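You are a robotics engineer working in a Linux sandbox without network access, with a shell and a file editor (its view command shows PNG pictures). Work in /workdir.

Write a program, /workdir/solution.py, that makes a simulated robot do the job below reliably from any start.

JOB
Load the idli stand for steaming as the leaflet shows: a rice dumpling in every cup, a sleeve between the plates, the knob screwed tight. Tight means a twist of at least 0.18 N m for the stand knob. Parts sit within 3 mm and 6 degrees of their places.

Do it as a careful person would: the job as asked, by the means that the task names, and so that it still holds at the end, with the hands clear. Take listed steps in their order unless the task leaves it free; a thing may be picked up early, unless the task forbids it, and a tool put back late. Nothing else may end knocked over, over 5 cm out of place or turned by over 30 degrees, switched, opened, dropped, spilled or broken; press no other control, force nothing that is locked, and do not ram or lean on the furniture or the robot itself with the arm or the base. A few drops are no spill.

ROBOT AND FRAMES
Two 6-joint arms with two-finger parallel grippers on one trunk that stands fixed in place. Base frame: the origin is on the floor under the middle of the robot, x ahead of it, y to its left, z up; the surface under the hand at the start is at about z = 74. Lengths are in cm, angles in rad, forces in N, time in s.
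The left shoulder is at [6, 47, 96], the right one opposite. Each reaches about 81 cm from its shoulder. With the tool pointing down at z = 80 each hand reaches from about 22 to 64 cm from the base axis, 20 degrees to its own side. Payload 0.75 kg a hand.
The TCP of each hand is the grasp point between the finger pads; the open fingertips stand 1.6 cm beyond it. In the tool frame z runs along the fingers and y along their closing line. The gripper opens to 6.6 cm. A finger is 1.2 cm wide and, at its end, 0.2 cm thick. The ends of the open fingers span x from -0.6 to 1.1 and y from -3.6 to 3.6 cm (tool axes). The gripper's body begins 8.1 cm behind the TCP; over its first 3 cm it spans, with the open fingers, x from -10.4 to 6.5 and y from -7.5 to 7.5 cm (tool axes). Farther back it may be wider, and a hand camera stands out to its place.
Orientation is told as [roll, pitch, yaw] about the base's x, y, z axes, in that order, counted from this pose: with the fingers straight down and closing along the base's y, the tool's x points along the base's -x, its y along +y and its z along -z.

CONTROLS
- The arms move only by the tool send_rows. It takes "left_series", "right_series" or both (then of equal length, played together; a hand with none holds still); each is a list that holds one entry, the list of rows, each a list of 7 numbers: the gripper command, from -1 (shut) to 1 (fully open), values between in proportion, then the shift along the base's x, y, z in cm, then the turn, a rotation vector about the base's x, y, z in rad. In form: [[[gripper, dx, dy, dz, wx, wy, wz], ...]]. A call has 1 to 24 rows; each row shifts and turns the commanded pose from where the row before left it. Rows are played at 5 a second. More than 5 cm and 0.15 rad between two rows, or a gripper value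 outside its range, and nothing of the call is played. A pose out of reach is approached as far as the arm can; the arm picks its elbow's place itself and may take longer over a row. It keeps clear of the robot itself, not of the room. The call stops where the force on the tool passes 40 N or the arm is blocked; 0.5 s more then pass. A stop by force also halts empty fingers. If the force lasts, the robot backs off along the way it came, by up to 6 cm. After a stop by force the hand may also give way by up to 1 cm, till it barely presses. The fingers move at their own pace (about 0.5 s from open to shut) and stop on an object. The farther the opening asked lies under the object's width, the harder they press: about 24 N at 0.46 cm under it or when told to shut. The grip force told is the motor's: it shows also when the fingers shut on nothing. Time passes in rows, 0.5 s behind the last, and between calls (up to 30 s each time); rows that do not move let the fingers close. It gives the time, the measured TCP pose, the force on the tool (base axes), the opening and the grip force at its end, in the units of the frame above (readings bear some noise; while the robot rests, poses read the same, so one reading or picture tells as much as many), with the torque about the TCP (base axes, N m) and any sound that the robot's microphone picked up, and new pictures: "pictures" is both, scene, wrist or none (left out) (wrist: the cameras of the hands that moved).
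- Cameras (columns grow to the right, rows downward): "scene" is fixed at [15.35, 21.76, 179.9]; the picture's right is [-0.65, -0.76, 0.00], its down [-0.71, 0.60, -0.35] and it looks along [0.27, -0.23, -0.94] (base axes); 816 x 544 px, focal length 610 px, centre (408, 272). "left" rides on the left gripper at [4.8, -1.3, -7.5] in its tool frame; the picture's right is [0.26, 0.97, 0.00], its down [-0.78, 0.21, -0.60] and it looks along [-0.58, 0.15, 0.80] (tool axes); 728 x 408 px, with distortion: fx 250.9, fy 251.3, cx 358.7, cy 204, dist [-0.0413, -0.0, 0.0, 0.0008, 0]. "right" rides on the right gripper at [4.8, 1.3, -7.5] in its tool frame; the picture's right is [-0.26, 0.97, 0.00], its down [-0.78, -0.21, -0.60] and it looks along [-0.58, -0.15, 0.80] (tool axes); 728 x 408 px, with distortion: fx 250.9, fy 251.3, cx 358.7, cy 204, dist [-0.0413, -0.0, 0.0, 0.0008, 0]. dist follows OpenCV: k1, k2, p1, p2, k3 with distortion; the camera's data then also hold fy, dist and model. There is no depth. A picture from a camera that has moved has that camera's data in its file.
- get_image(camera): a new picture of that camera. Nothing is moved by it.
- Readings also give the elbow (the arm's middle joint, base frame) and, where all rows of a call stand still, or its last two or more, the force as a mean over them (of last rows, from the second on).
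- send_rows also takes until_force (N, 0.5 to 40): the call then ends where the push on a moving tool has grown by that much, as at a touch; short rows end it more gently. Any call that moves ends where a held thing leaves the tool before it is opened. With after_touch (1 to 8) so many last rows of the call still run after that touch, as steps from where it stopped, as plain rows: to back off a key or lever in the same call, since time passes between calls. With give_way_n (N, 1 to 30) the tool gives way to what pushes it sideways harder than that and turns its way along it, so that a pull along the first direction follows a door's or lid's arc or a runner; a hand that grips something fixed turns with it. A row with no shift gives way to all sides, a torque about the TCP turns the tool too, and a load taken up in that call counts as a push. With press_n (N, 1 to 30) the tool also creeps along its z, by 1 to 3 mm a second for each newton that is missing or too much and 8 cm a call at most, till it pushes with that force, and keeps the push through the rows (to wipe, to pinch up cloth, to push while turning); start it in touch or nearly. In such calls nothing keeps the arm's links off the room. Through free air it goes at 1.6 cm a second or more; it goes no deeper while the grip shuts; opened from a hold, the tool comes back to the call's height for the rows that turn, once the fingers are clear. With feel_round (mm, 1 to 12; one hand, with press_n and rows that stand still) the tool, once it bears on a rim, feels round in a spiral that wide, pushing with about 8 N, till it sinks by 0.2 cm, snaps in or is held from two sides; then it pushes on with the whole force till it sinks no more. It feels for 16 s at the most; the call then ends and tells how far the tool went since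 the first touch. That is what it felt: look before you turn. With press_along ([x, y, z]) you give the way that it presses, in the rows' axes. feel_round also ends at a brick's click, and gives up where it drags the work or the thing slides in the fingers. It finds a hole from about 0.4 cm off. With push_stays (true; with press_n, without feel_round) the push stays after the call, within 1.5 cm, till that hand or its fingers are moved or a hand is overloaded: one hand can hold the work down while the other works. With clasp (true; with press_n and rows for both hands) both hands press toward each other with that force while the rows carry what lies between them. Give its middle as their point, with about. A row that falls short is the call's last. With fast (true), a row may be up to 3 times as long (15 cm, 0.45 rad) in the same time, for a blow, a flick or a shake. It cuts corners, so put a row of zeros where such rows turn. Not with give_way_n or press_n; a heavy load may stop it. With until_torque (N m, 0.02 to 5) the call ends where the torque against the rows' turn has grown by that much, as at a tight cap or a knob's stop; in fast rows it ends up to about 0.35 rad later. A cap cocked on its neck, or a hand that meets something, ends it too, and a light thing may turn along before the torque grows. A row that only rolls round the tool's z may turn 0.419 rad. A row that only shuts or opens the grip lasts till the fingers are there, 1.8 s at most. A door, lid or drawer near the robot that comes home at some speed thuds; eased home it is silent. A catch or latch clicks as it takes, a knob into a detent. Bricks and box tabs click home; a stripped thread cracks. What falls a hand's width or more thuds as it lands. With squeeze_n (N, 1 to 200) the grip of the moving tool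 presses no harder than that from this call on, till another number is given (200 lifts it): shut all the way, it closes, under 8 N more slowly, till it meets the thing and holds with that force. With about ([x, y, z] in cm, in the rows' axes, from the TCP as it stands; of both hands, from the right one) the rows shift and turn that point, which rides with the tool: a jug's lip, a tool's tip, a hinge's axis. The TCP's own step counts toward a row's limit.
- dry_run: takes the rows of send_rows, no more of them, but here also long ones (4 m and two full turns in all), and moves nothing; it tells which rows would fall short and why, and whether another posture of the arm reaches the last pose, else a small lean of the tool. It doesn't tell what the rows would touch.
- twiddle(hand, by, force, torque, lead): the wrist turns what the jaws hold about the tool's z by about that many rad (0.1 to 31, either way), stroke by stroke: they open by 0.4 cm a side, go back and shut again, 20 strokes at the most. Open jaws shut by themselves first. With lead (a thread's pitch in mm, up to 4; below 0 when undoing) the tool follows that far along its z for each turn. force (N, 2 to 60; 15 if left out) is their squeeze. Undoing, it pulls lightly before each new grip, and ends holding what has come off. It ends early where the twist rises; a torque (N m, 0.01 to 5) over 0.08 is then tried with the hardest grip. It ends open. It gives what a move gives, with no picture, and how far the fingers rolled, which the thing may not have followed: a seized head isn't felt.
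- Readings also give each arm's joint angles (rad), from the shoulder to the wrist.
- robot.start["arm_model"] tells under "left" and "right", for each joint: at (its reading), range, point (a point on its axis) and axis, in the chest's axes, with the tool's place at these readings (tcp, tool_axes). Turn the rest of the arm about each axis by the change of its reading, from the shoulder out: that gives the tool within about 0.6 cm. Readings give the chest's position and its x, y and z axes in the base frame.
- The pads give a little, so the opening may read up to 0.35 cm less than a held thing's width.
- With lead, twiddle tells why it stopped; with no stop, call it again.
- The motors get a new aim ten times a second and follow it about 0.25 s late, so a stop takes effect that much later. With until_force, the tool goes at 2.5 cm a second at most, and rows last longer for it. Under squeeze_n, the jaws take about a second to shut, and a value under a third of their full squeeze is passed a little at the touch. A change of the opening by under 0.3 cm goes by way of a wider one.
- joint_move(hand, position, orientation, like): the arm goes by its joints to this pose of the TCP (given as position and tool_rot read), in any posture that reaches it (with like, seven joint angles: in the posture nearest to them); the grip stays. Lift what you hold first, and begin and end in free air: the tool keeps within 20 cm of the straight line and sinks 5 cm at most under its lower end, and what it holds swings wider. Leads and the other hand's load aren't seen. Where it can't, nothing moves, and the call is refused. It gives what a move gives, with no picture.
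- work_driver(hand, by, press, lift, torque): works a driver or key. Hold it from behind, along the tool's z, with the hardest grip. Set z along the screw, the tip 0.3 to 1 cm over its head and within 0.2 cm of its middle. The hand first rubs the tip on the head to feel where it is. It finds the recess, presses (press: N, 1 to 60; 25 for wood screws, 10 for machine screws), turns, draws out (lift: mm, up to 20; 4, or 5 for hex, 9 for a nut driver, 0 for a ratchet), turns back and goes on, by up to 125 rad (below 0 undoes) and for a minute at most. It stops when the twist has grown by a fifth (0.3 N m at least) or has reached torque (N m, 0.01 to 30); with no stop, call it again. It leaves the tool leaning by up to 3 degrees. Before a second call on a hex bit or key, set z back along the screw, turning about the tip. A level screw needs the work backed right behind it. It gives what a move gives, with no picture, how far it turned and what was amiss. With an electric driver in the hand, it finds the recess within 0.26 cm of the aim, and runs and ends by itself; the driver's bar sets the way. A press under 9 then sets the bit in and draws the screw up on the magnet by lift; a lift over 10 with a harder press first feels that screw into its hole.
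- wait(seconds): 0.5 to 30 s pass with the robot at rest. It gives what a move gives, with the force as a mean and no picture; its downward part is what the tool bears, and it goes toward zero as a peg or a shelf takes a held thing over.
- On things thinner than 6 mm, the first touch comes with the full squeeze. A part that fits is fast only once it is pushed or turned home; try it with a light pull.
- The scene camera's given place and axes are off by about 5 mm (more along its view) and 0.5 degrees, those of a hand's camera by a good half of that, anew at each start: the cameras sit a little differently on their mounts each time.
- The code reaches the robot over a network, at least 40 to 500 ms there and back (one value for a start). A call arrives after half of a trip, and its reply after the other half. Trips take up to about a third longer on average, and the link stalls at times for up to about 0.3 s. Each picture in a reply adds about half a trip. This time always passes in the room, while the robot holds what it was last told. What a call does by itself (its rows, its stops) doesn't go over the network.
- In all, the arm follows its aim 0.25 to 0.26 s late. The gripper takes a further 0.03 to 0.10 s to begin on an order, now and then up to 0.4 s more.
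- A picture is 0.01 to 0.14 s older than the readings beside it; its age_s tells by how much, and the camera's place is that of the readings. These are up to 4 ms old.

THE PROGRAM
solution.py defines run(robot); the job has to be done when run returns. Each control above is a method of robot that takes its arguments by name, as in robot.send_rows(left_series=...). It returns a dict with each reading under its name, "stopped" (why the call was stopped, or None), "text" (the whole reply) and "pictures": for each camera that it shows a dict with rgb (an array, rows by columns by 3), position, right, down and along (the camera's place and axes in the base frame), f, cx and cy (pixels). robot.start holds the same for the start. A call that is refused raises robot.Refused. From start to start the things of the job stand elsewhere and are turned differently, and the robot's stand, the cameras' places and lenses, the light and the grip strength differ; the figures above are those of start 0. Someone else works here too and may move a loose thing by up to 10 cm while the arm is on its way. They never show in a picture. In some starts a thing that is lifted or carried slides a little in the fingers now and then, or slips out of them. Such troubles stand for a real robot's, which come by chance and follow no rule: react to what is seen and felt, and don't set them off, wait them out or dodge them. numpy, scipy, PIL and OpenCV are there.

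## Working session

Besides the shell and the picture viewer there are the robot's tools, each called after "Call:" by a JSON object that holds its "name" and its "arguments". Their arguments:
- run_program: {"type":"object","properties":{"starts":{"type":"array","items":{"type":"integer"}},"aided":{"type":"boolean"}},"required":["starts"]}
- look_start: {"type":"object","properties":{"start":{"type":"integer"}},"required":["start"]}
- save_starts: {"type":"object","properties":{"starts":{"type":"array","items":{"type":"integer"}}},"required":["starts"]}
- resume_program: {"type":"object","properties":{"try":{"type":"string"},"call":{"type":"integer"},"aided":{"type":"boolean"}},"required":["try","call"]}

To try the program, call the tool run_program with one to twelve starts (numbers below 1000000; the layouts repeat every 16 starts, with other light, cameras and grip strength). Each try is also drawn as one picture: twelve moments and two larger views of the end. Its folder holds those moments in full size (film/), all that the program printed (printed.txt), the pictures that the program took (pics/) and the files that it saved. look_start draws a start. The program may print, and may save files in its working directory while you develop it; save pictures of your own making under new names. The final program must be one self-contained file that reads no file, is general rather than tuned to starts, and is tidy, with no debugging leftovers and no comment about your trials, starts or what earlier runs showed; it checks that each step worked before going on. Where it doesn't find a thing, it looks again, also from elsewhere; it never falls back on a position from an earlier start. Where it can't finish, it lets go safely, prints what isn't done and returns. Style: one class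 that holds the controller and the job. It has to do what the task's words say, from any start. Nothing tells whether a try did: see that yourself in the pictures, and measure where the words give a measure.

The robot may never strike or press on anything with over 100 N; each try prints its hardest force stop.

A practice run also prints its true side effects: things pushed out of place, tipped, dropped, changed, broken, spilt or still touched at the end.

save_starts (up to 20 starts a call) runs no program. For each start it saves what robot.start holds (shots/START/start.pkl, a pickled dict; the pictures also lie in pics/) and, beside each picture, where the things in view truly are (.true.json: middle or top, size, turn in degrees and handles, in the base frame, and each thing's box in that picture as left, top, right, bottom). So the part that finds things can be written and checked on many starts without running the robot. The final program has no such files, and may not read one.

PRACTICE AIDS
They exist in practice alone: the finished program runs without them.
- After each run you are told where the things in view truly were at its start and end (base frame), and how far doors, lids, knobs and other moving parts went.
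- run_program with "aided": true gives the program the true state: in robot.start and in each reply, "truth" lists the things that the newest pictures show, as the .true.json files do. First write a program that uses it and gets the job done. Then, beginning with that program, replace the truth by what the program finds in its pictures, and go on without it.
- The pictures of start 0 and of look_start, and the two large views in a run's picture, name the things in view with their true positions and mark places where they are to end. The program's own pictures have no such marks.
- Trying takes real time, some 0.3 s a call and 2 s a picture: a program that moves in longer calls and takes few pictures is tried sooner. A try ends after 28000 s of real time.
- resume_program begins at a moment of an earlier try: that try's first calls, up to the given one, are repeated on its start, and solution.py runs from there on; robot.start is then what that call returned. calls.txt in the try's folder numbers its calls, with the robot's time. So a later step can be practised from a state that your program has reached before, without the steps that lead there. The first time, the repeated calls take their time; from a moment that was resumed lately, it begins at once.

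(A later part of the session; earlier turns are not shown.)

```bash
cd /workdir && cat src/b_find.py src/c_arm.py
```

```text
# ---------------------------------------------------------------- finding the parts

def upright(axes):
    return axes[2, 2] > 0.85


def middle_of(thing):
    """The point of a thing's axis at which it is held."""
    return thing.place + (thing.part.grasp if upright(thing.axes) else thing.part.waist) * thing.axes[:, 2]


def shades(view, thing):
    """A thing's lightness, that of its darker patches, its colourfulness, and the lightness around it."""
    part = thing.part
    radius, middle = part.face[0], thing.place + part.face[1] * UP
    if not upright(thing.axes):
        radius, middle = 1.0 if part is KNOB else 0.4, middle_of(thing)
    face, around = (sample(view.lab, project(view, middle + ring(r, 0, 24)[0])[None])[0]
                    for r in (radius, 1.25 * part.radius + 0.3))
    light, a, b = np.median(face, axis=0)
    return Record(light=light, dark=np.percentile(face[:, 0], 25), colour=math.hypot(a, b) / (light + 16),
                  around=np.median(around[:, 0]))


def looks_white(shade):
    return shade.light > 35 and shade.colour < 0.6 and shade.light > 0.9 * shade.around


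def looks_steel(shade):
    return shade.light > 15 and shade.colour < 0.5


def looks_black(shade):
    """Judged by the darker patches, as a glossy face may mirror the light."""
    return shade.dark < 0.66 * shade.around or shade.dark < 27 and shade.colour < 0.32


def rim_balls(radius, z, size):
    return np.c_[ring(radius - size, z, 16)[0], np.full(16, size)]


# face: a ring where its colour is taken; least: the fit's quality that counts; balls and posts: the shape for
# keeping clear; grasp, waist and width: where it is held, upright or fallen, and how wide it is there;
# squeeze and weight in N.
STAND = Record(name="stand", count=1, outline=stand_outline, rough=stand_outline, radius=BASE_RADIUS,
               face=(4.5, 0.4), looks=looks_steel, least=0.5, balls=rim_balls(BASE_RADIUS, 0.5, 0.5),
               posts=[(BASE_RADIUS, 0.6, 0), (ROD_RADIUS, ROD_TOP, 0)],
               grasp=12.5, width=2 * ROD_RADIUS, squeeze=200, weight=4.5)
PLATE = Record(name="plate", count=3, outline=plate_outline, rough=rim_outline, radius=PLATE_RADIUS,
               face=(7.3, DECK), looks=looks_steel, least=0.45, balls=rim_balls(PLATE_RADIUS, 1.0, 1.0),
               posts=[(PLATE_RADIUS, DECK, 0), (HUB_RADIUS, HUB_TOP, 0)],
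               grasp=2.75, width=2 * HUB_RADIUS, squeeze=200, weight=1.0)
DUMPLING = Record(name="dumpling", count=12, outline=dumpling_outline, rough=dumpling_outline,
                  radius=DUMPLING_RADIUS, face=(0.7, 2.2), looks=looks_white, least=0.66,
                  balls=np.array([[0, 0, 1.7, 1.8]]), posts=[(0, DUMPLING_MIDDLE, 1.85)],
                  grasp=1.8, waist=DUMPLING_MIDDLE, width=3.7, squeeze=5, weight=0.25)
SLEEVE = Record(name="sleeve", count=2, outline=sleeve_outline, rough=sleeve_outline, radius=SLEEVE_RADIUS,
                face=(0.85, SLEEVE_TOP), looks=looks_steel, least=0.5, balls=np.array([[0, 0, 1.1, 1.1]]),
                posts=[(SLEEVE_RADIUS, SLEEVE_TOP, 0)], grasp=1.25, waist=0.9, width=2 * SLEEVE_RADIUS,
                squeeze=200, weight=0.3)
KNOB = Record(name="knob", count=1, outline=knob_outline, rough=knob_outline, radius=KNOB_RADIUS,
              face=(1.4, 2.4), looks=looks_black, least=0.62, balls=np.array([[0, 0, 1.5, 1.5]]),
              posts=[(KNOB_RADIUS, KNOB_TOP, 0)], grasp=2.3, waist=1.95, width=2 * KNOB_RADIUS,
              squeeze=200, weight=0.2)


def resting_poses(part, fallen):
    """A part's axes and the height of its foot for each way it may rest."""
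    poses = [(EYE, 0.0)]
    if fallen and part is SLEEVE:
        poses += [(rz(k * TAU / 12) @ ry(deg(90)), 1.05) for k in range(6)]
    if fallen and part is KNOB:
        poses += [(rz(k * TAU / 12) @ ry(deg(83)), 1.3) for k in range(12)] + [(ry(deg(180)), KNOB_TOP)]
    return poses


def make_thing(part, place, axes=EYE, sound=False):
    """A part at a place; one that is about upright is taken to be quite so.
    A dumpling is sound when it is known to stand on its flat foot."""
    return Record(part=part, place=np.array(place, float), sound=sound,
                  axes=rz(bearing(axes[:, 0])) if upright(axes) else axes)


def without(things, others):
    return [t for t in things if all(t is not other for other in others)]


def cups_of(plate):
    return [plate.place + plate.axes @ cup + CUP_FLOOR * UP for cup in cup_places()]


def hulls_of(thing):
    """Convex bodies around a thing, for masking it in pictures."""
    if thing.part is DUMPLING:
        return ball_hulls([np.r_[thing.place + DUMPLING_MIDDLE * thing.axes[:, 2], DUMPLING_RADIUS]])
    return [thing.place + np.vstack([ring(radius, z, 24)[0] for z in (0, top)]) @ thing.axes.T
            for radius, top, _ in thing.part.posts]


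def posts_of(thing):
    """Upright posts (x, y, radius, top, rounding) that hold a thing."""
    if upright(thing.axes):
        x, y, z = thing.place
        return [(x, y, radius, z + top, rounding) for radius, top, rounding in thing.part.posts]
    x, y, z = middle_of(thing)
    return [(x, y, 0, z, 1.25 * thing.part.radius)]


def ball_hulls(balls):
    corners = np.array([c for c in itertools.product((-1, 0, 1), repeat=3) if any(c)], float)
    corners /= np.linalg.norm(corners, axis=1, keepdims=True)
    return [ball[:3] + 1.1 * ball[3] * corners for ball in balls]


def refine(view, part, guess, start, doubt, axes=None, askew=False):
    """Fits a part from a rough start. A plate's turn is searched for unless axes are given."""
    if part is PLATE and axes is None:
        rim = fit(view, rim_outline, guess, EYE, doubt, start=start)
        yaws = np.arange(30) * TAU / 120
        traces = [trace(view, plate_outline, rim.place, rz(yaw)) for yaw in yaws]
        axes = rz(yaws[np.argmax([edge_score(view, t[1][None], t[2], 1.5)[0] for t in traces])])
        start = rim.place
    slack = 0.04 if askew or part is KNOB else 0.0
    found = fit(view, part.outline, guess, EYE if axes is None else axes, doubt, start=start, slack=slack)
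    found.part = part
    found.shown = found.seen > (0.18 if part is PLATE else 0.3)
    found.sure = found.quality > part.least and found.shown and part.looks(shades(view, found))
    return found


def locate(view, part, guess, reach, height=0.15, lean=0.01, axes=None, lenient=False, askew=False):
    """The part nearest in looks to what is expected within reach of the guess, or None.
    lenient lets fainter edges and any colour pass, askew the outline of a dumpling that may lie tilted."""
    places, scores, step = scan(view, part.rough if axes is None else part.outline, guess,
                                EYE if axes is None else axes, reach, height)
    doubt = [reach, reach, height, lean, lean, 0.1 if part is PLATE else lean]
    found = [refine(view, part, guess, start, doubt, axes, askew)
             for start in [guess, *peaks(places, scores, 3 * step, 3)]]
    found = [f for f in found if f.sure or lenient and f.quality > 0.8 * part.least and f.shown]
    return max(found, key=lambda f: f.quality, default=None)


def has_sleeve(view, place):
    """Whether the bore that ends the stack at a place is seen a sleeve's height farther up."""
    def end(eye):
        return join(ring(SLEEVE_RADIUS - 0.03, 0, 30), ring(0.58, 0, 20, middle=bearing(eye), span=3.4))

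    low, high = (fit(view, end, place + z * UP, EYE, [0.08] * 3 + [0] * 3, (2, 2)).quality for z in (0, SLEEVE_TOP))
    return high > low + 0.05


def dumpling_in(view, cup):
    """The dumpling in a cup, or None. Beside steel that mirrors the light it need not look white."""
    found = locate(view, DUMPLING, cup, 0.6, 0.15, lenient=True)
    if found is None or apart(found.place, cup) > 0.9 or abs(found.place[2] - cup[2]) > 0.35:
        return None
    shade = shades(view, found)
    if not (looks_white(shade) or found.quality > 0.64 and shade.light > 55):
        return None
    return max((fit(view, dumpling_outline, cup, EYE, [0.5, 0.5, 0.02, 0, 0, 0], start=start)
                for start in (cup, np.r_[found.place[:2], cup[2]])), key=lambda f: f.quality)


def offset_in_cup(view, cup):
    """How far a dumpling, seen from above, lies from the middle of its cup; None where that does not show."""
    found = dumpling_in(view, cup)
    if found is None or found.seen <= 0.7:
        return None
    rim = fit(view, lambda eye: ring(CUP_RADIUS, DECK - CUP_FLOOR, 60), cup, EYE, [0.2, 0.2, 0, 0, 0, 0], (2, 2))
    border = ring(DUMPLING_RADIUS - 0.3, DUMPLING_MIDDLE, 40)[0]
    light = sample(view.lab, project(view, found.place + border)[None])[0, :, 0]
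    toward_light = GLOW * (light - light.mean()) @ border / len(border)
    return (found.place - toward_light - rim.place) * [1, 1, 0]


def silhouette_misfit(view, middle, tops):
    """For each way that a dumpling's top may point, how badly its silhouette matches a picture."""
    count, radius, eye = 72, 1.83, view.position - middle
    circle, share = ring(1, 0, count)[0], radius / norm(eye)
    frame = rz(bearing(eye)) @ ry(math.acos(eye[2] / norm(eye)))
    normals = (math.sqrt(1 - share ** 2) * circle + share * UP) @ frame.T
    pixels = project(view, middle + radius * normals)
    outward = 100 * (project(view, middle + (radius + 0.01) * normals) - pixels)
    scale = np.linalg.norm(outward, axis=1)
    offset, weight = nearest_edges(view, pixels, outward / scale[:, None], 4)
    cosine = np.clip(tops @ normals.T, -1, 1)
    support = (np.dstack([np.sqrt(1 - cosine ** 2), cosine]) @ DUMPLING_PROFILE.T).max(2)
    radii = np.min([np.roll(support, k, 1) / math.cos(k * TAU / count) for k in range(-6, 7)], axis=0)
    wrong, size_and_shift, trust = radius + offset / scale - radii, circle + UP, np.tile(weight, (len(tops), 1))
    for width in (0.1, 0.05, 0.02):
        H = np.einsum("nk,ki,kj->nij", trust, size_and_shift, size_and_shift) + 1e-6 * EYE
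        rest = wrong - np.linalg.solve(H, ((trust * wrong) @ size_and_shift)[..., None])[..., 0] @ size_and_shift.T
        trust = weight / (1 + (rest / width) ** 2)
    return np.log1p((rest / 0.02) ** 2) @ weight


def dumpling_pose(views, middle):
    """A dumpling as it lies, by where its flat foot blunts its silhouette; None with under three good pictures."""
    fits = [(view, locate(view, DUMPLING, middle - DUMPLING_MIDDLE * UP, 1.2, 0.6, askew=True)) for view in views]
    middles = [(view, f.place + DUMPLING_MIDDLE * UP) for view, f in fits if f and f.seen > 0.75]
    if len(middles) < 3:
        return None
    options = np.array([rz(k * TAU / 36) @ ry(deg(tilt)) for tilt in DUMPLING_TILTS for k in range(36)])
    axes = options[np.argmin(sum(silhouette_misfit(view, at, options[:, :, 2]) for view, at in middles))]
    place = np.mean([at for _, at in middles], axis=0) - DUMPLING_MIDDLE * axes[:, 2]
    return make_thing(DUMPLING, place, axes, sound=upright(axes))


def knob_height(view, seat):
    """How far the knob on the rod is above its seat, by where its line of sight meets the rod; None if unseen."""
    found = locate(view, KNOB, seat + 0.2 * UP, 0.5, 0.8)
    if found is None or apart(found.place, seat) > 1.0:
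        return None
    sight_line = middle_of(found) - view.position
    middle = view.position + sight_line * apart(seat, view.position) / apart(found.place, view.position)
    return middle[2] - KNOB.grasp - seat[2]


def locate_rod(view, foot, low):
    """The top of the stand's rod, by its two flanks above the height low; None if they are unseen."""
    side, step = heading(bearing(foot - view.position) + TAU / 4), 0.025
    depths, across = np.arange(0.2, min(ROD_TOP - low - 0.2, 6), 0.1), np.arange(-80, 81) * step
    pixels = project(view, foot + (ROD_TOP - depths)[:, None, None] * UP + across[:, None] * side)
    pixel = norm(foot + ROD_TOP * UP - view.position) / view.focal[0] / step
    strip = gaussian_filter1d(cv2.blur(sample(view.lab, pixels), (1, 5)), 0.5 * pixel, axis=1, order=1)
    slope, seen = pixel * np.linalg.norm(strip, axis=2), 1.0 * visible(view, pixels)
    edges = seen * slope / (slope + gaussian_filter1d(slope, 3 * pixel, axis=1) + 0.5)
    offsets, radius = across[28:-28], np.where(depths < THREAD, THREAD_RADIUS, ROD_RADIUS)
    scores = np.ones(len(offsets))
    for flank in (offsets[:, None] - radius, offsets[:, None] + radius):
        at = np.broadcast_arrays(np.arange(len(depths)), (flank - across[0]) / step)
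        found, rows = (map_coordinates(image, at, order=1).sum(1) for image in (edges, seen))
        scores *= np.sqrt(found / np.maximum(rows, 15))
    best = int(np.argmax(scores))
    if scores[best] < 0.47:
        return None
    return Record(place=foot + ROD_TOP * UP + offsets[best] * side, quality=scores[best])


def candidates(view, part, level, axes=EYE, farthest=200):
    """Fits of a part with about these axes and its foot at about this level, within the arms' reach."""
    tiles = [vec(x, y, level) for x, y in itertools.product(np.arange(20, 72, 6.0), np.arange(-60, 67, 6.0))]
    tiles = [tile for tile in tiles if (tile - view.position) @ view.axes[2] > 6
             and norm(tile - view.position) < farthest and visible(view, project(view, tile + ring(3, 0, 8)[0])).any()]
    if not tiles:
        return []
    places, scores, _ = zip(*(scan(view, part.rough, tile, axes, 3.1) for tile in tiles))
    count, lean = (50 if part.radius < 3 else 10, 0.01) if upright(axes) else (10, 0.15)
    doubt = [1, 1, 0.5, lean, lean, 0.1 if part is PLATE else lean]
    starts = peaks(np.vstack(places), np.concatenate(scores), 0.7 * part.radius, count)
    if part is DUMPLING:  # its shadow draws the scan aside
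        starts += [start + 0.8 * heading(k * TAU / 5) for start in starts for k in range(5)]
    fits = [refine(view, part, start, start, doubt, None if upright(axes) else axes) for start in starts]
    return [f for f in fits if f.sure and f.seen > 0.6]


def distinct(fits):
    """The best of each cluster of fits, the best first."""
    found = []
    for f in sorted(fits, key=lambda f: -f.quality):
        if all(apart(middle_of(f), middle_of(g)) > 0.85 * (f.part.radius + g.part.radius) for g in found):
            found.append(f)
    return found


def survey(view, part, level):
    """All upright parts of one kind that a picture shows."""
    return distinct(candidates(view, part, level))


def survey_views(views, part, levels, fallen):
    """The parts of one kind on which several pictures agree, resting on one of some levels close together."""
    found = []
    for view, (axes, height) in itertools.product(views, resting_poses(part, fallen)):
        doubt = [0.2] * 3 + [0.01 if upright(axes) else 0.06] * 3
        for f, level in itertools.product(candidates(view, part, np.mean(levels) + height, axes, 32), levels):
            sight_line = f.place - view.position
            place = view.position + sight_line * (level + height - view.position[2]) / sight_line[2]
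            fits = [g for g in (refine(each, part, place, place, doubt, f.axes) for each in views) if g.seen > 0.6]
            if len(fits) > 1:
                quality = np.mean([g.quality * (1 if g.sure else 0.7) for g in fits]) + 0.03 * upright(axes)
                place = np.mean([g.place for g in fits], axis=0)
                found.append(Record(part=part, place=place, axes=f.axes, quality=quality))
    return distinct([f for f in found if f.quality > 0.66])


# ---------------------------------------------------------------- the arms

def make_arm(start, name):
    """An arm's model. error holds its six joint offsets and its camera's shift and turn."""
    model, picture = start["arm_model"][name], start["pictures"][name]
    arm = Record(name=name, sign=1 if name == "left" else -1, side=MIRROR if name == "left" else EYE,
                 shoulder=np.round(start["chest position"], 1) + model["point"][1],
                 limits=np.delete(model["range"], 2, 0).T, error=np.zeros(12),
                 sliding=np.zeros(6), bias=np.zeros(6), load=0.0, opening=OPEN, held=None, gripped=0.0,
                 snags=0, barred=[], adrift=True)
    read(arm, start)
    arm.command = arm.q
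    arm.lens_place, arm.lens_axes = arm.R.T @ (picture["position"] - arm.p), camera_axes(picture) @ arm.R
    arm.lens_shift, arm.lens_doubt = measure_mount(make_view(picture, arm.lens_place, arm.lens_axes))
    return arm


def measure_mount(view):
    """How far a hand's camera sits off its told place, by its view of the fingers, and how surely."""
    places, scores, step = scan(view, finger_outline, np.zeros(3), EYE, 0.9, 0.9)
    best = max((fit(view, finger_outline, np.zeros(3), EYE, [0.3] * 3 + [deg(0.3)] * 3, (5, 4, 3, 2, 2), start)
                for start in peaks(places, scores, 3 * step, 4)), key=lambda f: f.quality)
    if best.quality < 0.6:
        return np.zeros(3), 0.3
    return best.axes.T @ (view.position - best.place) - view.position, 0.06


def read(arm, reply):
    roll, pitch, yaw = reply[arm.name + "_tool_rot"]
    told = np.delete(reply[arm.name + "_joint angles"], 2)
    finer = inverse(arm, vec(*reply[arm.name + "_position"]), rz(yaw) @ ry(pitch) @ rot([roll, 0, 0]) @ DOWN)
    set_joints(arm, finer if finer is not None and np.abs(finer - told).max() < 0.01 else told)
    arm.width = reply[arm.name + "_grip_width"]


def set_joints(arm, q):
    arm.q = q
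    arm.p, arm.R = forward(arm, q + arm.error[:6])


def camera_pose(arm, q, error):
    p, R = forward(arm, q + error[:6])
    return p + R @ (arm.lens_place + arm.lens_shift + error[6:9]), arm.lens_axes @ (R @ rot(error[9:])).T


def joints_for(arm, p, R):
    """The joint readings at which the tool truly has this pose; None if that is awkward."""
    q = inverse(arm, p, R)
    if q is None:
        return None
    q = q - arm.error[:6]
    inside = (q > arm.limits[0] + 0.1).all() and (q < arm.limits[1] - [0.1, 0, 0.1, 0.1, 0.1, 0.1]).all()
    return q if inside and q[2] > ELBOW_BEND + 0.3 and q[4] > 0.15 else None


def droop(arm, q):
    """How far the joints' aims must lie beyond q to hold the arm and its load there."""
    table = levers(q)
    return (table * SAG).sum(1) + arm.load * YIELD * (table @ [UPPER_ARM, FOREARM, HAND])


def grasp_point(thing, R):
    """Where the tool stands when it holds a thing with this attitude: near the fingers' ends,
    and at their very ends where the hand lies flat to reach far."""
    pinch = vec(0.3, 0, 0.4 if thing.part is STAND else 0.9)
    if R[2, 2] < -0.995:
        pinch = vec(0, 0, 0.7)
    elif R[2, 2] > -math.cos(deg(54.5)):
        pinch = vec(0.1, 0, 1.75)
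    return middle_of(thing) - R @ pinch


def jaws_for(part):
    """The opening with which the fingers go round a part."""
    return min(part.width + 2.0, 5.3)


def in_hand(arm):
    """The held thing where it is now."""
    return Record(part=arm.held.part, place=arm.p + arm.R @ arm.held.offset, axes=arm.R @ arm.held.turn)


def hold(arm, thing):
    """Notes how a thing sits in the hand."""
    arm.held = Record(part=thing.part, offset=arm.R.T @ (thing.place - arm.p), turn=arm.R.T @ thing.axes)
    arm.load, arm.snags = thing.part.weight, 0


def righting(part, axis):
    """The tool's tilt that sets a part with this axis (in the tool's frame) most upright, and the lean left."""
    tilt = wrap(math.atan2(-axis[0], -axis[2]), TAU / 2 if part is SLEEVE else TAU)
    possible = float(np.clip(tilt, deg(-40), deg(54)))
    return possible, abs(tilt - possible)


def finger_hulls(arm):
    """Convex bodies around the two fingers, for masking them in pictures."""
    blade = [(-0.4, 0, 1.6), (0.95, 0, 1.6), (-0.4, 0.25, 1.6), (0.95, 0.25, 1.6),
             (1.65, 0, -2.1), (1.65, 1.8, -2.1), (-1.3, 0, -3.8), (-1.3, 2.0, -3.8)]
    root = [(x, y, z) for x, z in ((1.6, -2.1), (2.55, -3.5), (2.6, -5.0), (-1.3, -3.8), (-2.0, -8), (2.0, -8))
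            for y in (0, 2.5)]
    return [arm.p + ((np.array(body) + [0, arm.width / 2, 0]) * [1, s, 1]) @ arm.R.T
            for body in (blade, root) for s in (1, -1)]


def arm_balls(arm, q, opening=None):
    """Balls (x, y, z, radius) that fill the hand, the forearm and what the hand holds."""
    half = (opening or arm.width) / 2
    finger = [(-0.1, 0.15, 1.35, 0.25), (0.6, 0.15, 1.35, 0.25), (-0.2, 0.35, 0.2, 0.45), (0.7, 0.35, 0.2, 0.45),
              (-0.3, 0.65, -1.2, 0.7), (0.8, 0.65, -1.2, 0.7), (-0.5, 0.9, -2.6, 0.9), (1.2, 0.9, -2.6, 0.9),
              (-1.0, 1.1, -4.5, 1.2), (2.0, 1.1, -4.3, 1.2)]
    balls = [(x, s * (half + y), z, r) for x, y, z, r in finger for s in (1, -1)]
    balls += [(0, y, -8.3, 1.9) for y in (-6, -4, -2, 0, 2, 4, 6)] + [(0, 0, -z, 3.2) for z in (11.5, 14, 17, 20)]
    balls += [(5.4, -1.3 * arm.sign, -7.8, 1.3), (3.2, -arm.sign, -8.4, 0.8), (-4.5, 0, -12.3, 0.8)]
    balls += [(x, y, -11.5, 1.8) for x in (-7.3, -9.0) for y in (-1, 1)]
    balls = np.array(balls, float)
    if arm.held:
        load = arm.held.part.balls.copy()
        load[:, :3] = arm.held.offset + load[:, :3] @ arm.held.turn.T
        balls = np.vstack([balls, load])
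    p, R = forward(arm, q + arm.error[:6])
    balls[:, :3] = p + balls[:, :3] @ R.T
    back = arm.side @ links(q + arm.error[:6])[2][:, 2]
    return np.vstack([balls, [np.r_[p - HAND * R[:, 2] - d * back, 3.2] for d in range(4, 31, 4)]])


def gap_to_posts(balls, posts):
    """The least gap between balls and upright posts (x, y, radius, top, rounding)."""
    out = np.linalg.norm(balls[:, None, :2] - posts[:, :2], axis=2) - posts[:, 2]
    over = balls[:, 2:3] - posts[:, 3]
    gaps = np.hypot(np.maximum(out, 0), np.maximum(over, 0)) + np.minimum(np.maximum(out, over), 0)
    return float((gaps - posts[:, 4] - balls[:, 3:]).min(initial=99))


def gap_to_balls(balls, others):
    return float((np.linalg.norm(balls[:, None, :3] - others[:, :3], axis=2) - balls[:, 3:] - others[:, 3]).min())


def segment(arm, start, end, jointwise=False):
    """Closely spaced joint readings from one set to another, straight in space or in the joints."""
    (p0, R0), (p1, R1) = (forward(arm, q + arm.error[:6]) for q in (start, end))
    count = int(max(norm(p1 - p0) / 1.5, np.abs(end - start).max() / 0.08)) + 1
    shares = np.arange(1, count + 1) / count
    if jointwise or np.abs(end - start).max() < 0.05:
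        return [start + (end - start) * s for s in shares]
    turn = rotvec(R1 @ R0.T)
    path = [joints_for(arm, p0 + (p1 - p0) * s, rot(turn * s) @ R0) for s in shares[:-1]] + [end]
    if any(q is None for q in path) or np.abs(np.diff([start] + path, axis=0)).max() > 0.3:
        return None
    return path


def timed(arm, path, speed):
    """The path as one point for each row, eased at both ends."""
    path = np.array([arm.q] + list(path))
    poses = [forward(arm, q) for q in path]
    times = np.cumsum([0] + [
        max(norm(p1 - p0) / speed, norm(rotvec(R1 @ R0.T)) / 0.58, np.abs(dq).max() / 0.9, 1e-6)
        for (p0, R0), (p1, R1), dq in zip(poses, poses[1:], np.diff(path, axis=0))])
    count = int(times[-1] * 5 * 1.22) + 1
    s = np.arange(1, count + 1) / count
    s = 0.55 * s + 0.45 * s * s * (3 - 2 * s)
    return list(np.array([np.interp(s * times[-1], times, column) for column in path.T]).T)


def solve_errors(arms, marks, sightings):
    """Joint offsets and camera errors that best explain the sightings of marks of known height.

    A sighting holds a camera (an arm and its joints, or the scene camera's told pose), the
    marks' numbers, their places in the camera's frame and a weight matrix for each."""
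    doubt = [np.r_[np.radians([1.5, 1, 1, 3.5, 2, 2.5]), [arm.lens_doubt] * 3, [deg(0.3)] * 3] for arm in arms]
    doubt = np.r_[doubt[0], doubt[1], 0.5, 0.5, 0.8, [deg(0.5)] * 3, np.full(2 * len(marks), 2.0)]

    def unpack(x):
        x = x * doubt
        return x[:24].reshape(2, 12), x[24:30], marks + np.c_[x[30:].reshape(-1, 2), np.zeros(len(marks))]

    def misfit(x):
        errors, scene_error, places = unpack(x)
        rows = [x]
        for s in sightings:
            if s.arm is None:
                position, axes = s.position + scene_error[:3], s.axes @ rot(scene_error[3:]).T
            else:
                position, axes = camera_pose(s.arm, s.q, errors[int(s.arm is arms[1])])
            wrong = np.einsum("nij,nj->ni", s.weights, (places[s.numbers] - position) @ axes.T - s.places)
            rows.append((wrong / (1 + (wrong ** 2).sum(1, keepdims=True) / 9) ** 0.35).ravel())
        return np.concatenate(rows)

    return unpack(least_squares(misfit, np.zeros(len(doubt)), max_nfev=10).x)


def marks_of(thing):
    """The points by which a plate or a dumpling serves for calibration."""
    if thing.part is PLATE:
        return thing.place + (np.array(cup_places()) + DECK * UP) @ thing.axes.T
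    return thing.place[None] + DUMPLING_MIDDLE * UP


def sight(view, things, pivot):
    """Finds known things in the picture of a camera that may be turned by degrees about pivot."""
    def together(eye):
        pieces = [(t, *t.part.outline(t.axes.T @ (eye + pivot - t.place))) for t in things]
        return join(*[(p @ t.axes.T + t.place - pivot, d @ t.axes.T) for t, p, d in pieces])

    points, pixels, normals = trace(view, together, pivot, EYE)
    use = np.flatnonzero(visible(view, pixels))
    if len(use) < 60:
        return {}
    use = use[::len(use) // 150 + 1]
    turns = np.array([rot(w) for w in deg(1) * np.mgrid[-7:8, -7:8, -7:8].reshape(3, -1).T])
    scores = edge_score(view, project(view, pivot + points[use] @ turns.transpose(0, 2, 1)), normals[use], 3.0)
    whole = max((fit(view, together, pivot, turns[i], [0.8] * 3 + [0.04] * 3, (9, 7, 5, 4, 3, 2, 2))
                 for i in np.argsort(-scores)[:6]), key=lambda f: f.quality)
    found = {}
    for number, t in enumerate(things):
        place = whole.place + whole.axes @ (t.place - pivot)
        f = refine(view, t.part, place, place, [1, 1, 1] + [0.03 * (t.part is PLATE)] * 3, whole.axes @ t.axes)
        if f.sure and f.seen > 0.6:
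            found[number] = f
    return found


def make_sighting(view, found, first_mark, arm=None):
    numbers, places, weights = [], [], []
    for number, f in found.items():
        for k, mark in enumerate(marks_of(f)):
            local = view.axes @ (mark - view.position)
            by_size = local * 0.5 * norm(local) / (view.focal[0] * f.part.radius)
            cov = view.axes @ f.cov[:3, :3] @ view.axes.T + np.outer(by_size, by_size) + 0.06 ** 2 * EYE
            numbers.append(first_mark[number] + k)
            places.append(local)
            weights.append(np.linalg.cholesky(np.linalg.inv(cov)).T)
    return Record(arm=arm, q=arm and arm.q, position=view.position, axes=view.axes,
                  numbers=numbers, places=np.array(places), weights=np.array(weights))
```

```bash
cd /workdir && cat src/d_ctl.py && sed -n 1,260p src/e_job.py
```

```text
class IdliLoader:
    """The controller of both arms, and the job."""

    def __init__(self, robot):
        self.robot = robot
        self.arms = self.left, self.right = make_arm(robot.start, "left"), make_arm(robot.start, "right")
        self.clock, self.scene_error = robot.start["time"], np.zeros(6)
        self.loose = []  # the stand and the parts that lie about, as last seen
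        self.misses = []  # where a close look differed from what was known
        self.lost = []  # parts that slipped or were missed, where that happened
        self.last_places = {}  # for each kind of part, where one was lost last
        self.stack = []  # the parts on the stand, in their order
        self.settled = 0  # how many plates were found rightly turned
        self.touch_ups = 0  # how often the upper plate or a dumpling on it was set right
        self.turnings = 0  # how often a dumpling was handled to stand it on its foot
        self.ready = self.tight = False

    # ------------------------------------------------------------ moving

    def call(self, control, **arguments):
        reply = getattr(self.robot, control)(**arguments)
        for arm in self.arms:
            read(arm, reply)
        self.clock = reply["time"]
        return reply

    def other(self, arm):
        return self.arms[arm is self.arms[0]]

    def send(self, arm, steps, **options):
        """Plays steps (a shift and a turn each); gives the last reply."""
        rows = [[2 * arm.opening / OPEN - 1, *map(float, step)] for step in steps]
        for first in range(0, len(rows), 24):
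            reply = self.call("send_rows", **{arm.name + "_series": [rows[first:first + 24]]}, **options)
            if reply["stopped"]:
                break
        return reply

    def play(self, arm, path, speed, learn=True, relax=False):
        """Follows a path of joint readings, aiming past friction and sag. True unless it was stopped."""
        before, previous, aims = arm.q, arm.q, []
        for q in timed(arm, path, speed):
            arm.sliding = np.where(np.abs(q - previous) > 4e-4, np.sign(q - previous), arm.sliding)
            aims.append(q + droop(arm, q) + arm.bias + DEAD_BAND * arm.sliding)
            previous = q
        if relax:
            aims += [aims[-1]] * 2 + [aims[-1] - DEAD_BAND * arm.sliding]
        steps, (p0, R0) = [], forward(arm, arm.command)
        for aim in aims:
            p1, R1 = forward(arm, aim)
            step = np.r_[p1 - p0, rotvec(R1 @ R0.T)]
            count = int(max(norm(step[:3]) / 4.9, norm(step[3:]) / 0.148)) + 1
            steps += [step / count] * count
            p0, R0 = p1, R1
        reply = self.send(arm, steps)
        if reply["stopped"] or "out of reach" in reply["text"]:
            arm.command, arm.sliding, arm.adrift = arm.q, np.zeros(6), True
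            return False
        arm.command = aims[-1]
        if learn:
            far = np.abs(previous - before).max() > 0.1
            arm.bias = arm.bias + (0.9 if far else 0.6) * np.abs(arm.sliding) * (previous - arm.q)
        if relax:
            arm.sliding = np.zeros(6)
        return True

    def jump(self, arm, q):
        """Goes to joint readings by the robot's own way, which also makes the arm's aim known."""
        aim = q + droop(arm, q)
        p, R = forward(arm, aim)
        M = R @ DOWN
        self.call("joint_move", hand=arm.name, position=p.tolist(), like=np.insert(aim, 2, 0).tolist(),
                  orientation=[math.atan2(M[2, 1], M[2, 2]), -math.asin(M[2, 0]), bearing(M[:, 0])])
        arm.command, arm.sliding, arm.bias, arm.adrift = aim, np.zeros(6), np.zeros(6), False

    def follow(self, arm, path, speed, **options):
        if not self.play(arm, path, speed, **options):
            raise RuntimeError(f"the {arm.name} arm was stopped")
        if arm.held and arm.width < 0.78 * arm.gripped:
            raise RuntimeError(f"the {arm.held.part.name} slipped out of the fingers")

    def move(self, arm, p, R, speed=8.0, within=None, tries=4, **options):
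        """Goes straight to a pose nearby and, with within, corrects till it is that near."""
        goal = joints_for(arm, p, R)
        if goal is None:
            raise RuntimeError("a pose is out of reach")
        for _ in range(tries):
            self.follow(arm, segment(arm, arm.q, goal) or segment(arm, arm.q, goal, jointwise=True), speed, **options)
            if within is None or norm(arm.p - p) < within:
                break

    def posts(self, but=None):
        return np.array(FURNITURE + [post for t in self.loose + self.stack if t is not but for post in posts_of(t)])

    def gaps(self, arm, path):
        """For each set of joint readings, how far the arm stays from the parts and the other arm."""
        posts, others = self.posts(), arm_balls(self.other(arm), self.other(arm).q)
        return np.array([min(gap_to_posts(b, posts), gap_to_balls(b, others) - 1.5)
                         for b in (arm_balls(arm, q) for q in path)])

    def route(self, arm, p, R):
        """The lowest clear way to a pose: straight, or up, across and down. None if there is none."""
        goal = joints_for(arm, p, R)
        if goal is None or self.gaps(arm, [goal])[0] < -0.2:
            return None
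        ends, wanted = [(arm.p, arm.R), (p, R)], self.gaps(arm, [arm.q, goal])
        swerves = [np.zeros(3)] + [d * heading(k * TAU / 8) for d in (5, 10) for k in range(8)]
        detours = itertools.product(swerves, np.arange(max(arm.p[2], p[2]), 112, 2.5))
        best, least = None, -0.5
        for detour in [None, *detours]:
            corners = [arm.q, goal]
            if detour:
                corners[1:1] = [self.above(arm, at + detour[0], axes, detour[1]) for at, axes in ends]
            if any(q is None for q in corners):
                continue
            path = []
            for start, end in zip(corners, corners[1:]):
                straight = segment(arm, start, end) if arm.held or np.abs(end - start).max() < 0.6 else None
                path += straight or segment(arm, start, end, jointwise=True)
            places = np.array([forward(arm, q + arm.error[:6])[0] for q in path])
            needed = np.min([gap - 0.2 + 0.25 * np.linalg.norm(places - end[0], axis=1)
                             for gap, end in zip(wanted, ends)], axis=0).clip(max=2.0)
            spare = (self.gaps(arm, path) - needed).min()
            if spare >= 0:
                return path
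            if spare > least:
                best, least = path, spare
        return best

    def above(self, arm, p, R, height):
        """Joint readings for a pose raised to a height, drawn in as far as the reach demands."""
        inward = heading(bearing(arm.shoulder - p))
        options = (joints_for(arm, vec(p[0], p[1], height) + d * inward, R) for d in range(0, 9))
        return next((q for q in options if q is not None), None)

    def travel(self, arm, p, R):
        path = self.route(arm, p, R)
        if path is None:
            raise RuntimeError(f"the {arm.name} arm finds no clear way")
        self.follow(arm, path, 13.0 if arm.held else 19.0)

    def rest_pose(self, arm):
        yaw = -arm.sign * deg(55)
        return arm.shoulder + 27 * heading(yaw) + 5 * UP, attitude(yaw, 0)

    def park(self, arm):
        if norm(arm.p - self.rest_pose(arm)[0]) > 3:
            self.travel(arm, *self.rest_pose(arm))

    def roll(self, arm, angle):
        """Turns the wrist's last joint to an angle; gives the torque on the tool about the upright."""
        turn = forward(arm, arm.command)[1][:, 2] * (angle - arm.command[5])
        count = int(norm(turn) / 0.4) + 1
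        reply = self.send(arm, [np.r_[0, 0, 0, turn / count]] * count)
        if reply["stopped"]:
            arm.command, arm.adrift = arm.q, True
            raise RuntimeError(f"the {arm.name} wrist was stopped")
        arm.command = np.r_[arm.command[:5], angle]
        return reply[arm.name + "_torque"][2]

    def press(self, arm, force):
        """Bears down where the hand is, with this force in N."""
        if arm.load != -force:
            arm.load = -force
            self.move(arm, arm.p, arm.R, learn=False, relax=True)

    def grip(self, arm, opening, **options):
        arm.opening = opening
        self.send(arm, [np.zeros(6)], **options)

    # ------------------------------------------------------------ looking

    def look(self, arm):
        """A picture of the hand's camera, with the fingers and the other hand masked."""
        picture = self.robot.get_image(camera=arm.name)["pictures"][arm.name]
        R = camera_axes(picture).T @ arm.lens_axes
        q = inverse(arm, picture["position"] - R @ arm.lens_place, R)
        if q is not None and np.abs(q - arm.q).max() < 0.05:
            set_joints(arm, q)
        view, other = make_view(picture, *camera_pose(arm, arm.q, arm.error)), self.other(arm)
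        return hide(view, finger_hulls(arm) + ball_hulls(arm_balls(other, other.q)[20:39]))

    def overview(self):
        picture = self.robot.get_image(camera="scene")["pictures"]["scene"]
        view = make_view(picture, picture["position"] + self.scene_error[:3],
                         camera_axes(picture) @ rot(self.scene_error[3:]).T)
        return hide(view, [hull for arm in self.arms for hull in ball_hulls(arm_balls(arm, arm.q))])

    def pictures(self, arm, poses):
        """Pictures from those of these poses that the hand can get to, and at which it was never stopped."""
        for pose in poses:
            path = self.route(arm, *pose)
            if path is not None and all(np.abs(path[-1] - q).max() > 0.1 for q in arm.barred):
                arm.barred.append(path[-1])
                self.follow(arm, path, 19.0, relax=True)
                arm.barred.pop()
                yield self.look(arm)

    def views(self, arm, target, tilt, distance, turns):
        """Pictures with the tool pointing at a target from several sides, in degrees from the arm's own."""
        attitudes = [attitude(bearing(target - arm.shoulder) + deg(turn), deg(tilt)) for turn in turns]
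        return self.pictures(arm, [(target - distance * R[:, 2], R) for R in attitudes])

    def calibrate(self):
        """Finds each arm's joint offsets and each camera's error from the plates and dumplings."""
        view = self.overview()
        found = [f for f in survey(view, PLATE, BOARD) + survey(view, DUMPLING, BOARD) if f.quality > 0.62]
        things = [make_thing(f.part, (*f.place[:2], BOARD), f.axes) for f in found]
        targets = [[t.place for t in things if apart(t.place, arm.shoulder) < 60] for arm in self.arms]
        if not all(targets):
            raise RuntimeError("the plates and dumplings are not to be seen")
        first = np.cumsum([0] + [len(marks_of(t)) for t in things])
        marks = np.vstack([marks_of(t) for t in things])
        sightings = [make_sighting(view, dict(enumerate(found)), first)]
        self.loose = list(things)
        self.note_large(view, [STAND])
        sides = ((0, 5, 18), (-45, 38, 15), (-65, 8, 16), (65, 8, 16),
                 (45, 38, 15), (0, 30, 15), (-30, 20, 17), (30, 20, 17))
        for arm, places in zip(self.arms, targets):
            target, count = np.mean(places, axis=0) + 2 * UP, 0
            for view in (view for turn, *pose in sides for view in self.views(arm, target, *pose, [turn])):
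                seen = sight(view, things, arm.p)
                if seen:
                    sightings.append(make_sighting(view, seen, first, arm))
                    errors, self.scene_error, solved = solve_errors(self.arms, marks, sightings)
                    for each, error in zip(self.arms, errors):
                        each.error = error
                        set_joints(each, each.q)
                    for t, a, b in zip(things, first, first[1:]):
                        t.place[:2] = solved[a:b, :2].mean(0)
                    count += 1
                if count == 5:
                    break
            self.park(arm)
            if count < 3:
                raise RuntimeError(f"the {arm.name} hand's camera sees too little")

    # ------------------------------------------------------------ keeping track of the parts

    @property
    def stand(self):
        return next((t for t in self.loose if t.part is STAND), None)

    def missing(self, part):
        known = self.loose + self.stack + [arm.held for arm in self.arms if arm.held]
        return part.count - sum(t.part is part for t in known)

    def forget(self, thing):
        self.loose = without(self.loose, [thing])

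    def miss(self, thing):
        """Notes that a close look differs from what was known at a thing's place, so that it is searched."""
        self.misses.append(thing)
        self.lost.append(thing)
        self.forget(thing)

    def placed(self):
        """Whether the stand is where it is loaded."""
        return bool(self.stack) or self.stand is not None and apart(self.stand.place, SITE) < 2.5

    def on_plate(self, thing):
        """Whether a loose thing lies on the stand's upper plate."""
        return (bool(self.stack) and apart(thing.place, self.stand.place) < PLATE_RADIUS
                and thing.place[2] > self.on_stand(PLATE)[-1].place[2] + 0.8)

    def note(self, finds):
        """Adds those of the finds that can be parts whose places are not known."""
        for f in finds:
            near = self.loose + self.stack
            if self.on_plate(f):
                hub = make_thing(SLEEVE, self.stand.place)
                near = self.upper_load() + [t for t in self.loose if self.on_plate(t)] + [hub]
            taken = any(apart(middle_of(f), middle_of(t)) < np.sort([f.part.radius, t.part.radius]) @ [0.3, 1]
                        for t in near)
            alike = [t for t in self.misses if t.part is f.part and upright(t.axes) == upright(f.axes)]
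            doubted = sum(apart(middle_of(f), middle_of(t)) < 1.5 for t in alike) > 1
            if self.missing(f.part) and not taken and not doubted:
                self.loose.append(make_thing(f.part, (*f.place[:2], TABLE) if f.part is STAND else f.place, f.axes))

    def note_large(self, view, parts=(STAND, PLATE, DUMPLING)):
        """Notes the parts on the table that one picture is enough to tell."""
        view = self.off_stand(view)
        for part in parts:
            if self.missing(part):
                self.note(survey(view, part, TABLE if part is STAND else BOARD))

    def off_stand(self, view):
        return hide(view, [hull for t in self.stack for hull in hulls_of(t)])

    def take_stock(self):
        """Looks over the table with both arms out of the way."""
        for arm in self.arms:
            self.park(arm)
        view = self.overview()
        if self.stack:
            self.trace_stand(view)
        free, before = self.off_stand(view), self.loose
        self.loose = [t for t in before if t.part in (SLEEVE, KNOB) or t.part is STAND and self.placed()
                      or visible(free, trace(free, t.part.rough, t.place, t.axes)[1]).mean() < 0.7]
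        self.note_large(view)
        for t in self.loose:
            t.sound = not self.ready or any(old.sound and apart(old.place, t.place) < 0.8 for old in before)
        self.lost += [t for t in before if all(apart(t.place, other.place) > 2 for other in self.loose)]

    def search(self, spot, fallen=False):
        """Looks at a patch of the table from three sides, and notes the parts whose places are not known."""
        arm = self.left if spot[1] > 8 else self.right
        self.park(self.other(arm))
        self.grip(arm, OPEN)
        on_stand = fallen and self.stack and apart(spot, self.stand.place) < PLATE_RADIUS + 4
        deck = self.on_stand(PLATE)[-1].place[2] + DECK if on_stand else BOARD
        aim = vec(spot[0], spot[1], deck) + 3 * heading(bearing(arm.shoulder - spot))
        steep, flat = self.views(arm, aim, 8, 17, (0, 50, -50)), self.views(arm, aim, 35, 13, (25, -25, 0))
        order = (flat, steep) if apart(spot, arm.shoulder) > 58 else (steep, flat)
        views = list(itertools.islice(itertools.chain(*order), 3))
        for view in views:
            self.note_large(view, (STAND, PLATE))
        for part in (KNOB, SLEEVE, DUMPLING):
            if self.missing(part) and on_stand:
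                self.note([f for f in survey_views(views, part, [deck], fallen) if self.on_plate(f)])
            if self.missing(part):
                self.note(survey_views([self.off_stand(view) for view in views], part, [TABLE, BOARD], fallen))

    def haunts(self, part):
        """Where to look for a part, and whether for a fallen one: first where the scene camera
        suggests that small parts stand, then all over the table, outward from where it was last."""
        for arm in self.arms:
            self.park(arm)
        view = hide(self.overview(), [hull for t in self.loose + self.stack for hull in hulls_of(t)])
        hints = distinct([f for each in (KNOB, SLEEVE) if self.missing(each) for f in candidates(view, each, BOARD)])
        grid = [vec(x, y, BOARD) for x in np.arange(27, 68, 13.0) for y in np.arange(-44, 58, 12.5)]
        grid = [spot for spot in grid if min(apart(spot, arm.shoulder) for arm in self.arms) < 72]
        grid.sort(key=lambda spot: apart(spot, self.last_places.get(part.name, SITE + [20, 0, 0])))
        return [(f.place, False) for f in hints[:3] if part is KNOB or part is SLEEVE] + [(spot, True) for spot in grid]

    def seek(self, part):
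        """The loose parts of a kind, or those of them on the stand. If none is known, it is searched for."""
        spots = None
        while not (found := [t for t in self.loose if t.part is part]):
            spots = self.haunts(part) if spots is None else spots
            if not spots:
                self.misses.clear()
                raise RuntimeError(f"no {part.name} is to be seen")
            self.search(*spots.pop(0))
        return [t for t in found if self.on_plate(t)] or found

    # ------------------------------------------------------------ taking and leaving

    def ease(self, arm, thing, R):
        """How well the hand sees and gets at a thing with this attitude; below 0 where it doesn't."""
        p = grasp_point(thing, R)
        path = [joints_for(arm, p + shift, R) for shift in (0, -2 * R[:, 2], -HOVER * R[:, 2], 3 * UP)]
        if any(q is None for q in path):
            return -9.0
        posts = self.posts(but=thing)
        posts = posts[posts[:, 3] + posts[:, 4] > middle_of(thing)[2]]
        gap = min(gap_to_posts(arm_balls(arm, q, jaws_for(thing.part)), posts) for q in path)
        sight_line = np.linspace([*camera_pose(arm, path[2], arm.error)[0], 0], [*middle_of(thing), 0.4], 20)
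        if any(t is thing for t in self.loose) and gap_to_posts(sight_line[:-2], posts) < 0:
            return -1.0
        posture = (min(min(q[4] for q in path), 0.7) + min(path[0][2] - ELBOW_BEND, 0.8)
                   + 5 * min(arm.limits[1][1] - path[0][1], 0.1))
        return gap - 0.2 if gap < 0.2 else min(gap, 1.3) + posture - 0.1 * abs(path[0][3]) - 0.1 * abs(path[0][5])

    def best_attitude(self, arm, thing, tilts, turns=range(-90, 91, 15)):
        """The easiest attitude for a thing, with its ease."""
        options = [attitude(bearing(thing.place - arm.shoulder) + deg(turn), deg(tilt))
                   for tilt in tilts for turn in turns]
        return max(((self.ease(arm, thing, R), R) for R in options), key=lambda option: option[0])

    def close_on(self, arm, thing, R, higher=0.0):
        """Brings the open fingers around a thing from nearby, and shuts them."""
        p = grasp_point(thing, R) + higher * UP
        self.move(arm, p - 2.5 * R[:, 2], R)
        self.move(arm, p, R, speed=5.0, within=0.15, relax=True)
        self.grip(arm, 0, squeeze_n=thing.part.squeeze)
        arm.gripped = max(arm.width, thing.part.width - 0.3)
        if abs(arm.width - thing.part.width + 0.1) > 0.4:
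            raise RuntimeError(f"the {thing.part.name} was not gripped well")

    def check_way(self, arm, view, thing, R):
        """Makes sure that no small part stands where none is known, in the way of the fingers to a thing."""
        view = hide(view, [hull for t in self.loose + self.stack for hull in hulls_of(t)])
        for part in (DUMPLING, SLEEVE, KNOB):
            found = locate(view, part, thing.place, 5.0, 0.5)
            if (found and found.quality > 0.78 and found.seen > 0.6
                    and all(apart(found.place, t.place) > 2.5 for t in self.loose + self.misses)):
                self.loose.append(found)
                blocked = self.ease(arm, thing, R) < 0
                self.forget(found)
                if blocked:
                    self.loose = [t for t in self.loose if t is thing or t.part is not part or part is DUMPLING]
                    self.miss(found)
                    raise RuntimeError(f"a {part.name} is in the way")

    def take(self, arm, thing, R):
        """Picks up a loose thing with this attitude."""
        part = thing.part
        self.park(self.other(arm))
        self.grip(arm, jaws_for(part))
        self.travel(arm, grasp_point(thing, R) - HOVER * R[:, 2], R)
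        pose = {} if upright(thing.axes) else dict(lean=0.1, axes=thing.axes)
        view = self.look(arm)
        found = locate(view, part, thing.place, 1.6, 0.9, askew=part is DUMPLING and not thing.sound, **pose)
        if found is None or pose and found.quality < 0.62:
            self.miss(thing)
            raise RuntimeError(f"the {part.name} is not where it was")
        vars(thing).update(vars(make_thing(part, found.place, found.axes)))
        if part.radius < 3 and not pose:
            self.check_way(arm, view, thing, R)
        self.close_on(arm, thing, R)
        self.forget(thing)
        hold(arm, thing)
        arm.held.offset[1] = 0
        if part is STAND and apart(thing.place, arm.shoulder) > 50:
            self.carry(arm, vec(min(thing.place[0], 44), thing.place[1], thing.place[2] + 1.2), R, learn=False)
        self.carry(arm, np.r_[in_hand(arm).place[:2], thing.place[2] + 3], R, speed=6.0, within=0.8)

    def inspect(self, arm):
        """Measures how the held part sits in the fingers, in which it may have swung; gives the picture."""
        view, held = self.look(arm), in_hand(arm)
        pivot = held.place + held.part.grasp * held.axes[:, 2]
        lean, swings = (0.06, (0, 5, -5, 10, -10, 15, -15)) if held.part is PLATE else (0.04, (0, 10, -10))
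        for swing in (rot(deg(angle) * arm.R[:, 1]) for angle in swings):
            found = locate(view, held.part, pivot + swing @ (held.place - pivot), 0.6, 0.8, lean, swing @ held.axes,
                           lenient=held.part is KNOB)
            if found and found.quality > 0.66:
                hold(arm, found)
                break
        return view

    def carry(self, arm, place, R, **options):
        """Moves the held thing straight to a place nearby."""
        self.move(arm, place - R @ arm.held.offset, R, **options)

    def release(self, arm, spare=1.6):
        """Opens the fingers and draws them back along their length."""
        arm.held, arm.load = None, 0.0
        self.grip(arm, min(arm.width + spare, OPEN))
        self.move(arm, arm.p - HOVER * arm.R[:, 2], arm.R, speed=6.0)

    def lower(self, arm, place, R, first=1.0):
        """Lets the held thing down over a place, in small steps from the height first on, till it rests.
        A dumpling is held too softly to be felt, and goes by its height."""
        self.carry(arm, place + first * UP, R, speed=4.0, within=0.3)
        for height in np.arange(first - 0.4, -0.3 if arm.held.part is DUMPLING else -2.1, -0.4):
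            self.carry(arm, place + height * UP, R, speed=4.0, learn=False)
            if in_hand(arm).place[2] - place[2] - height > 0.35 + 0.04 * arm.load:
                break
        self.press(arm, 0)

    def set_aside(self, arm):
        """Puts the held thing on a free patch of the table, as upright as the hand can hold it there."""
        part = arm.held.part
        spots = [make_thing(part, SITE + [x, arm.sign * y, 0]) for x in (0, 3, -3) for y in (20, 26, 32)]
        spot = max(spots, key=lambda s: min([apart(s.place, t.place) - t.part.radius - part.radius
                                             for t in self.loose] + [5]))
        tilt = math.degrees(righting(part, arm.held.turn[:, 2])[0])
        R = self.best_attitude(arm, spot, [tilt], range(-180, 180, 15))[1]
        landed = Record(part=part, place=np.zeros(3), axes=R @ arm.held.turn)
        place = spot.place - np.r_[middle_of(landed)[:2], np.vstack(hulls_of(landed))[:, 2].min()]
        self.travel(arm, place + 3 * UP - R @ arm.held.offset, R)
        try:
            self.lower(arm, place, R, first=2.5 if part is STAND else 1.0)
        finally:
            self.loose.append(make_thing(part, spot.place, landed.axes if part is PLATE else EYE))
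            self.release(arm)

    def put_right(self, things):
        """Sets one of these things on a free patch, upright if that can be done; else a part that hems it in."""
        options = []
        for thing, arm in itertools.product(things, self.arms):
            axis = thing.axes[:, 2]
            yaws = bearing(thing.place - arm.shoulder) + np.arange(36) * TAU / 36
            if abs(axis[2]) < 0.85:
                yaws = bearing(axis) + vec(0, TAU / 2)
            for R in (attitude(yaw, deg(tilt)) for yaw in yaws for tilt in [*range(-36, 55, 6), 57, 60]):
                ease, lean = self.ease(arm, thing, R), righting(thing.part, R.T @ axis)[1]
                if ease > 0:
                    options.append((ease - 8 * lean - 20 * (arm is self.left), arm, thing, R))
        for other in [] if options else without(self.loose, things):
            distance = min(apart(other.place, middle_of(t)) for t in things)
            if other.part.radius < 3 and upright(other.axes) and distance < 9:
                ease, R = self.best_attitude(self.right, other, range(12, 53, 8))
                if ease > 0:
                    options.append((-distance, self.right, other, R))
        if not options:
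            raise RuntimeError(f"the {things[0].part.name} is out of the hands' reach")
        _, arm, thing, R = max(options, key=lambda option: option[0])
        self.take(arm, thing, R)
        self.set_aside(arm)

    def unsound(self, things):
        """The dumplings among some things that may lie tilted, as long as there is patience for them."""
        return [t for t in things if t.part is DUMPLING and not t.sound and self.turnings < 16]
```

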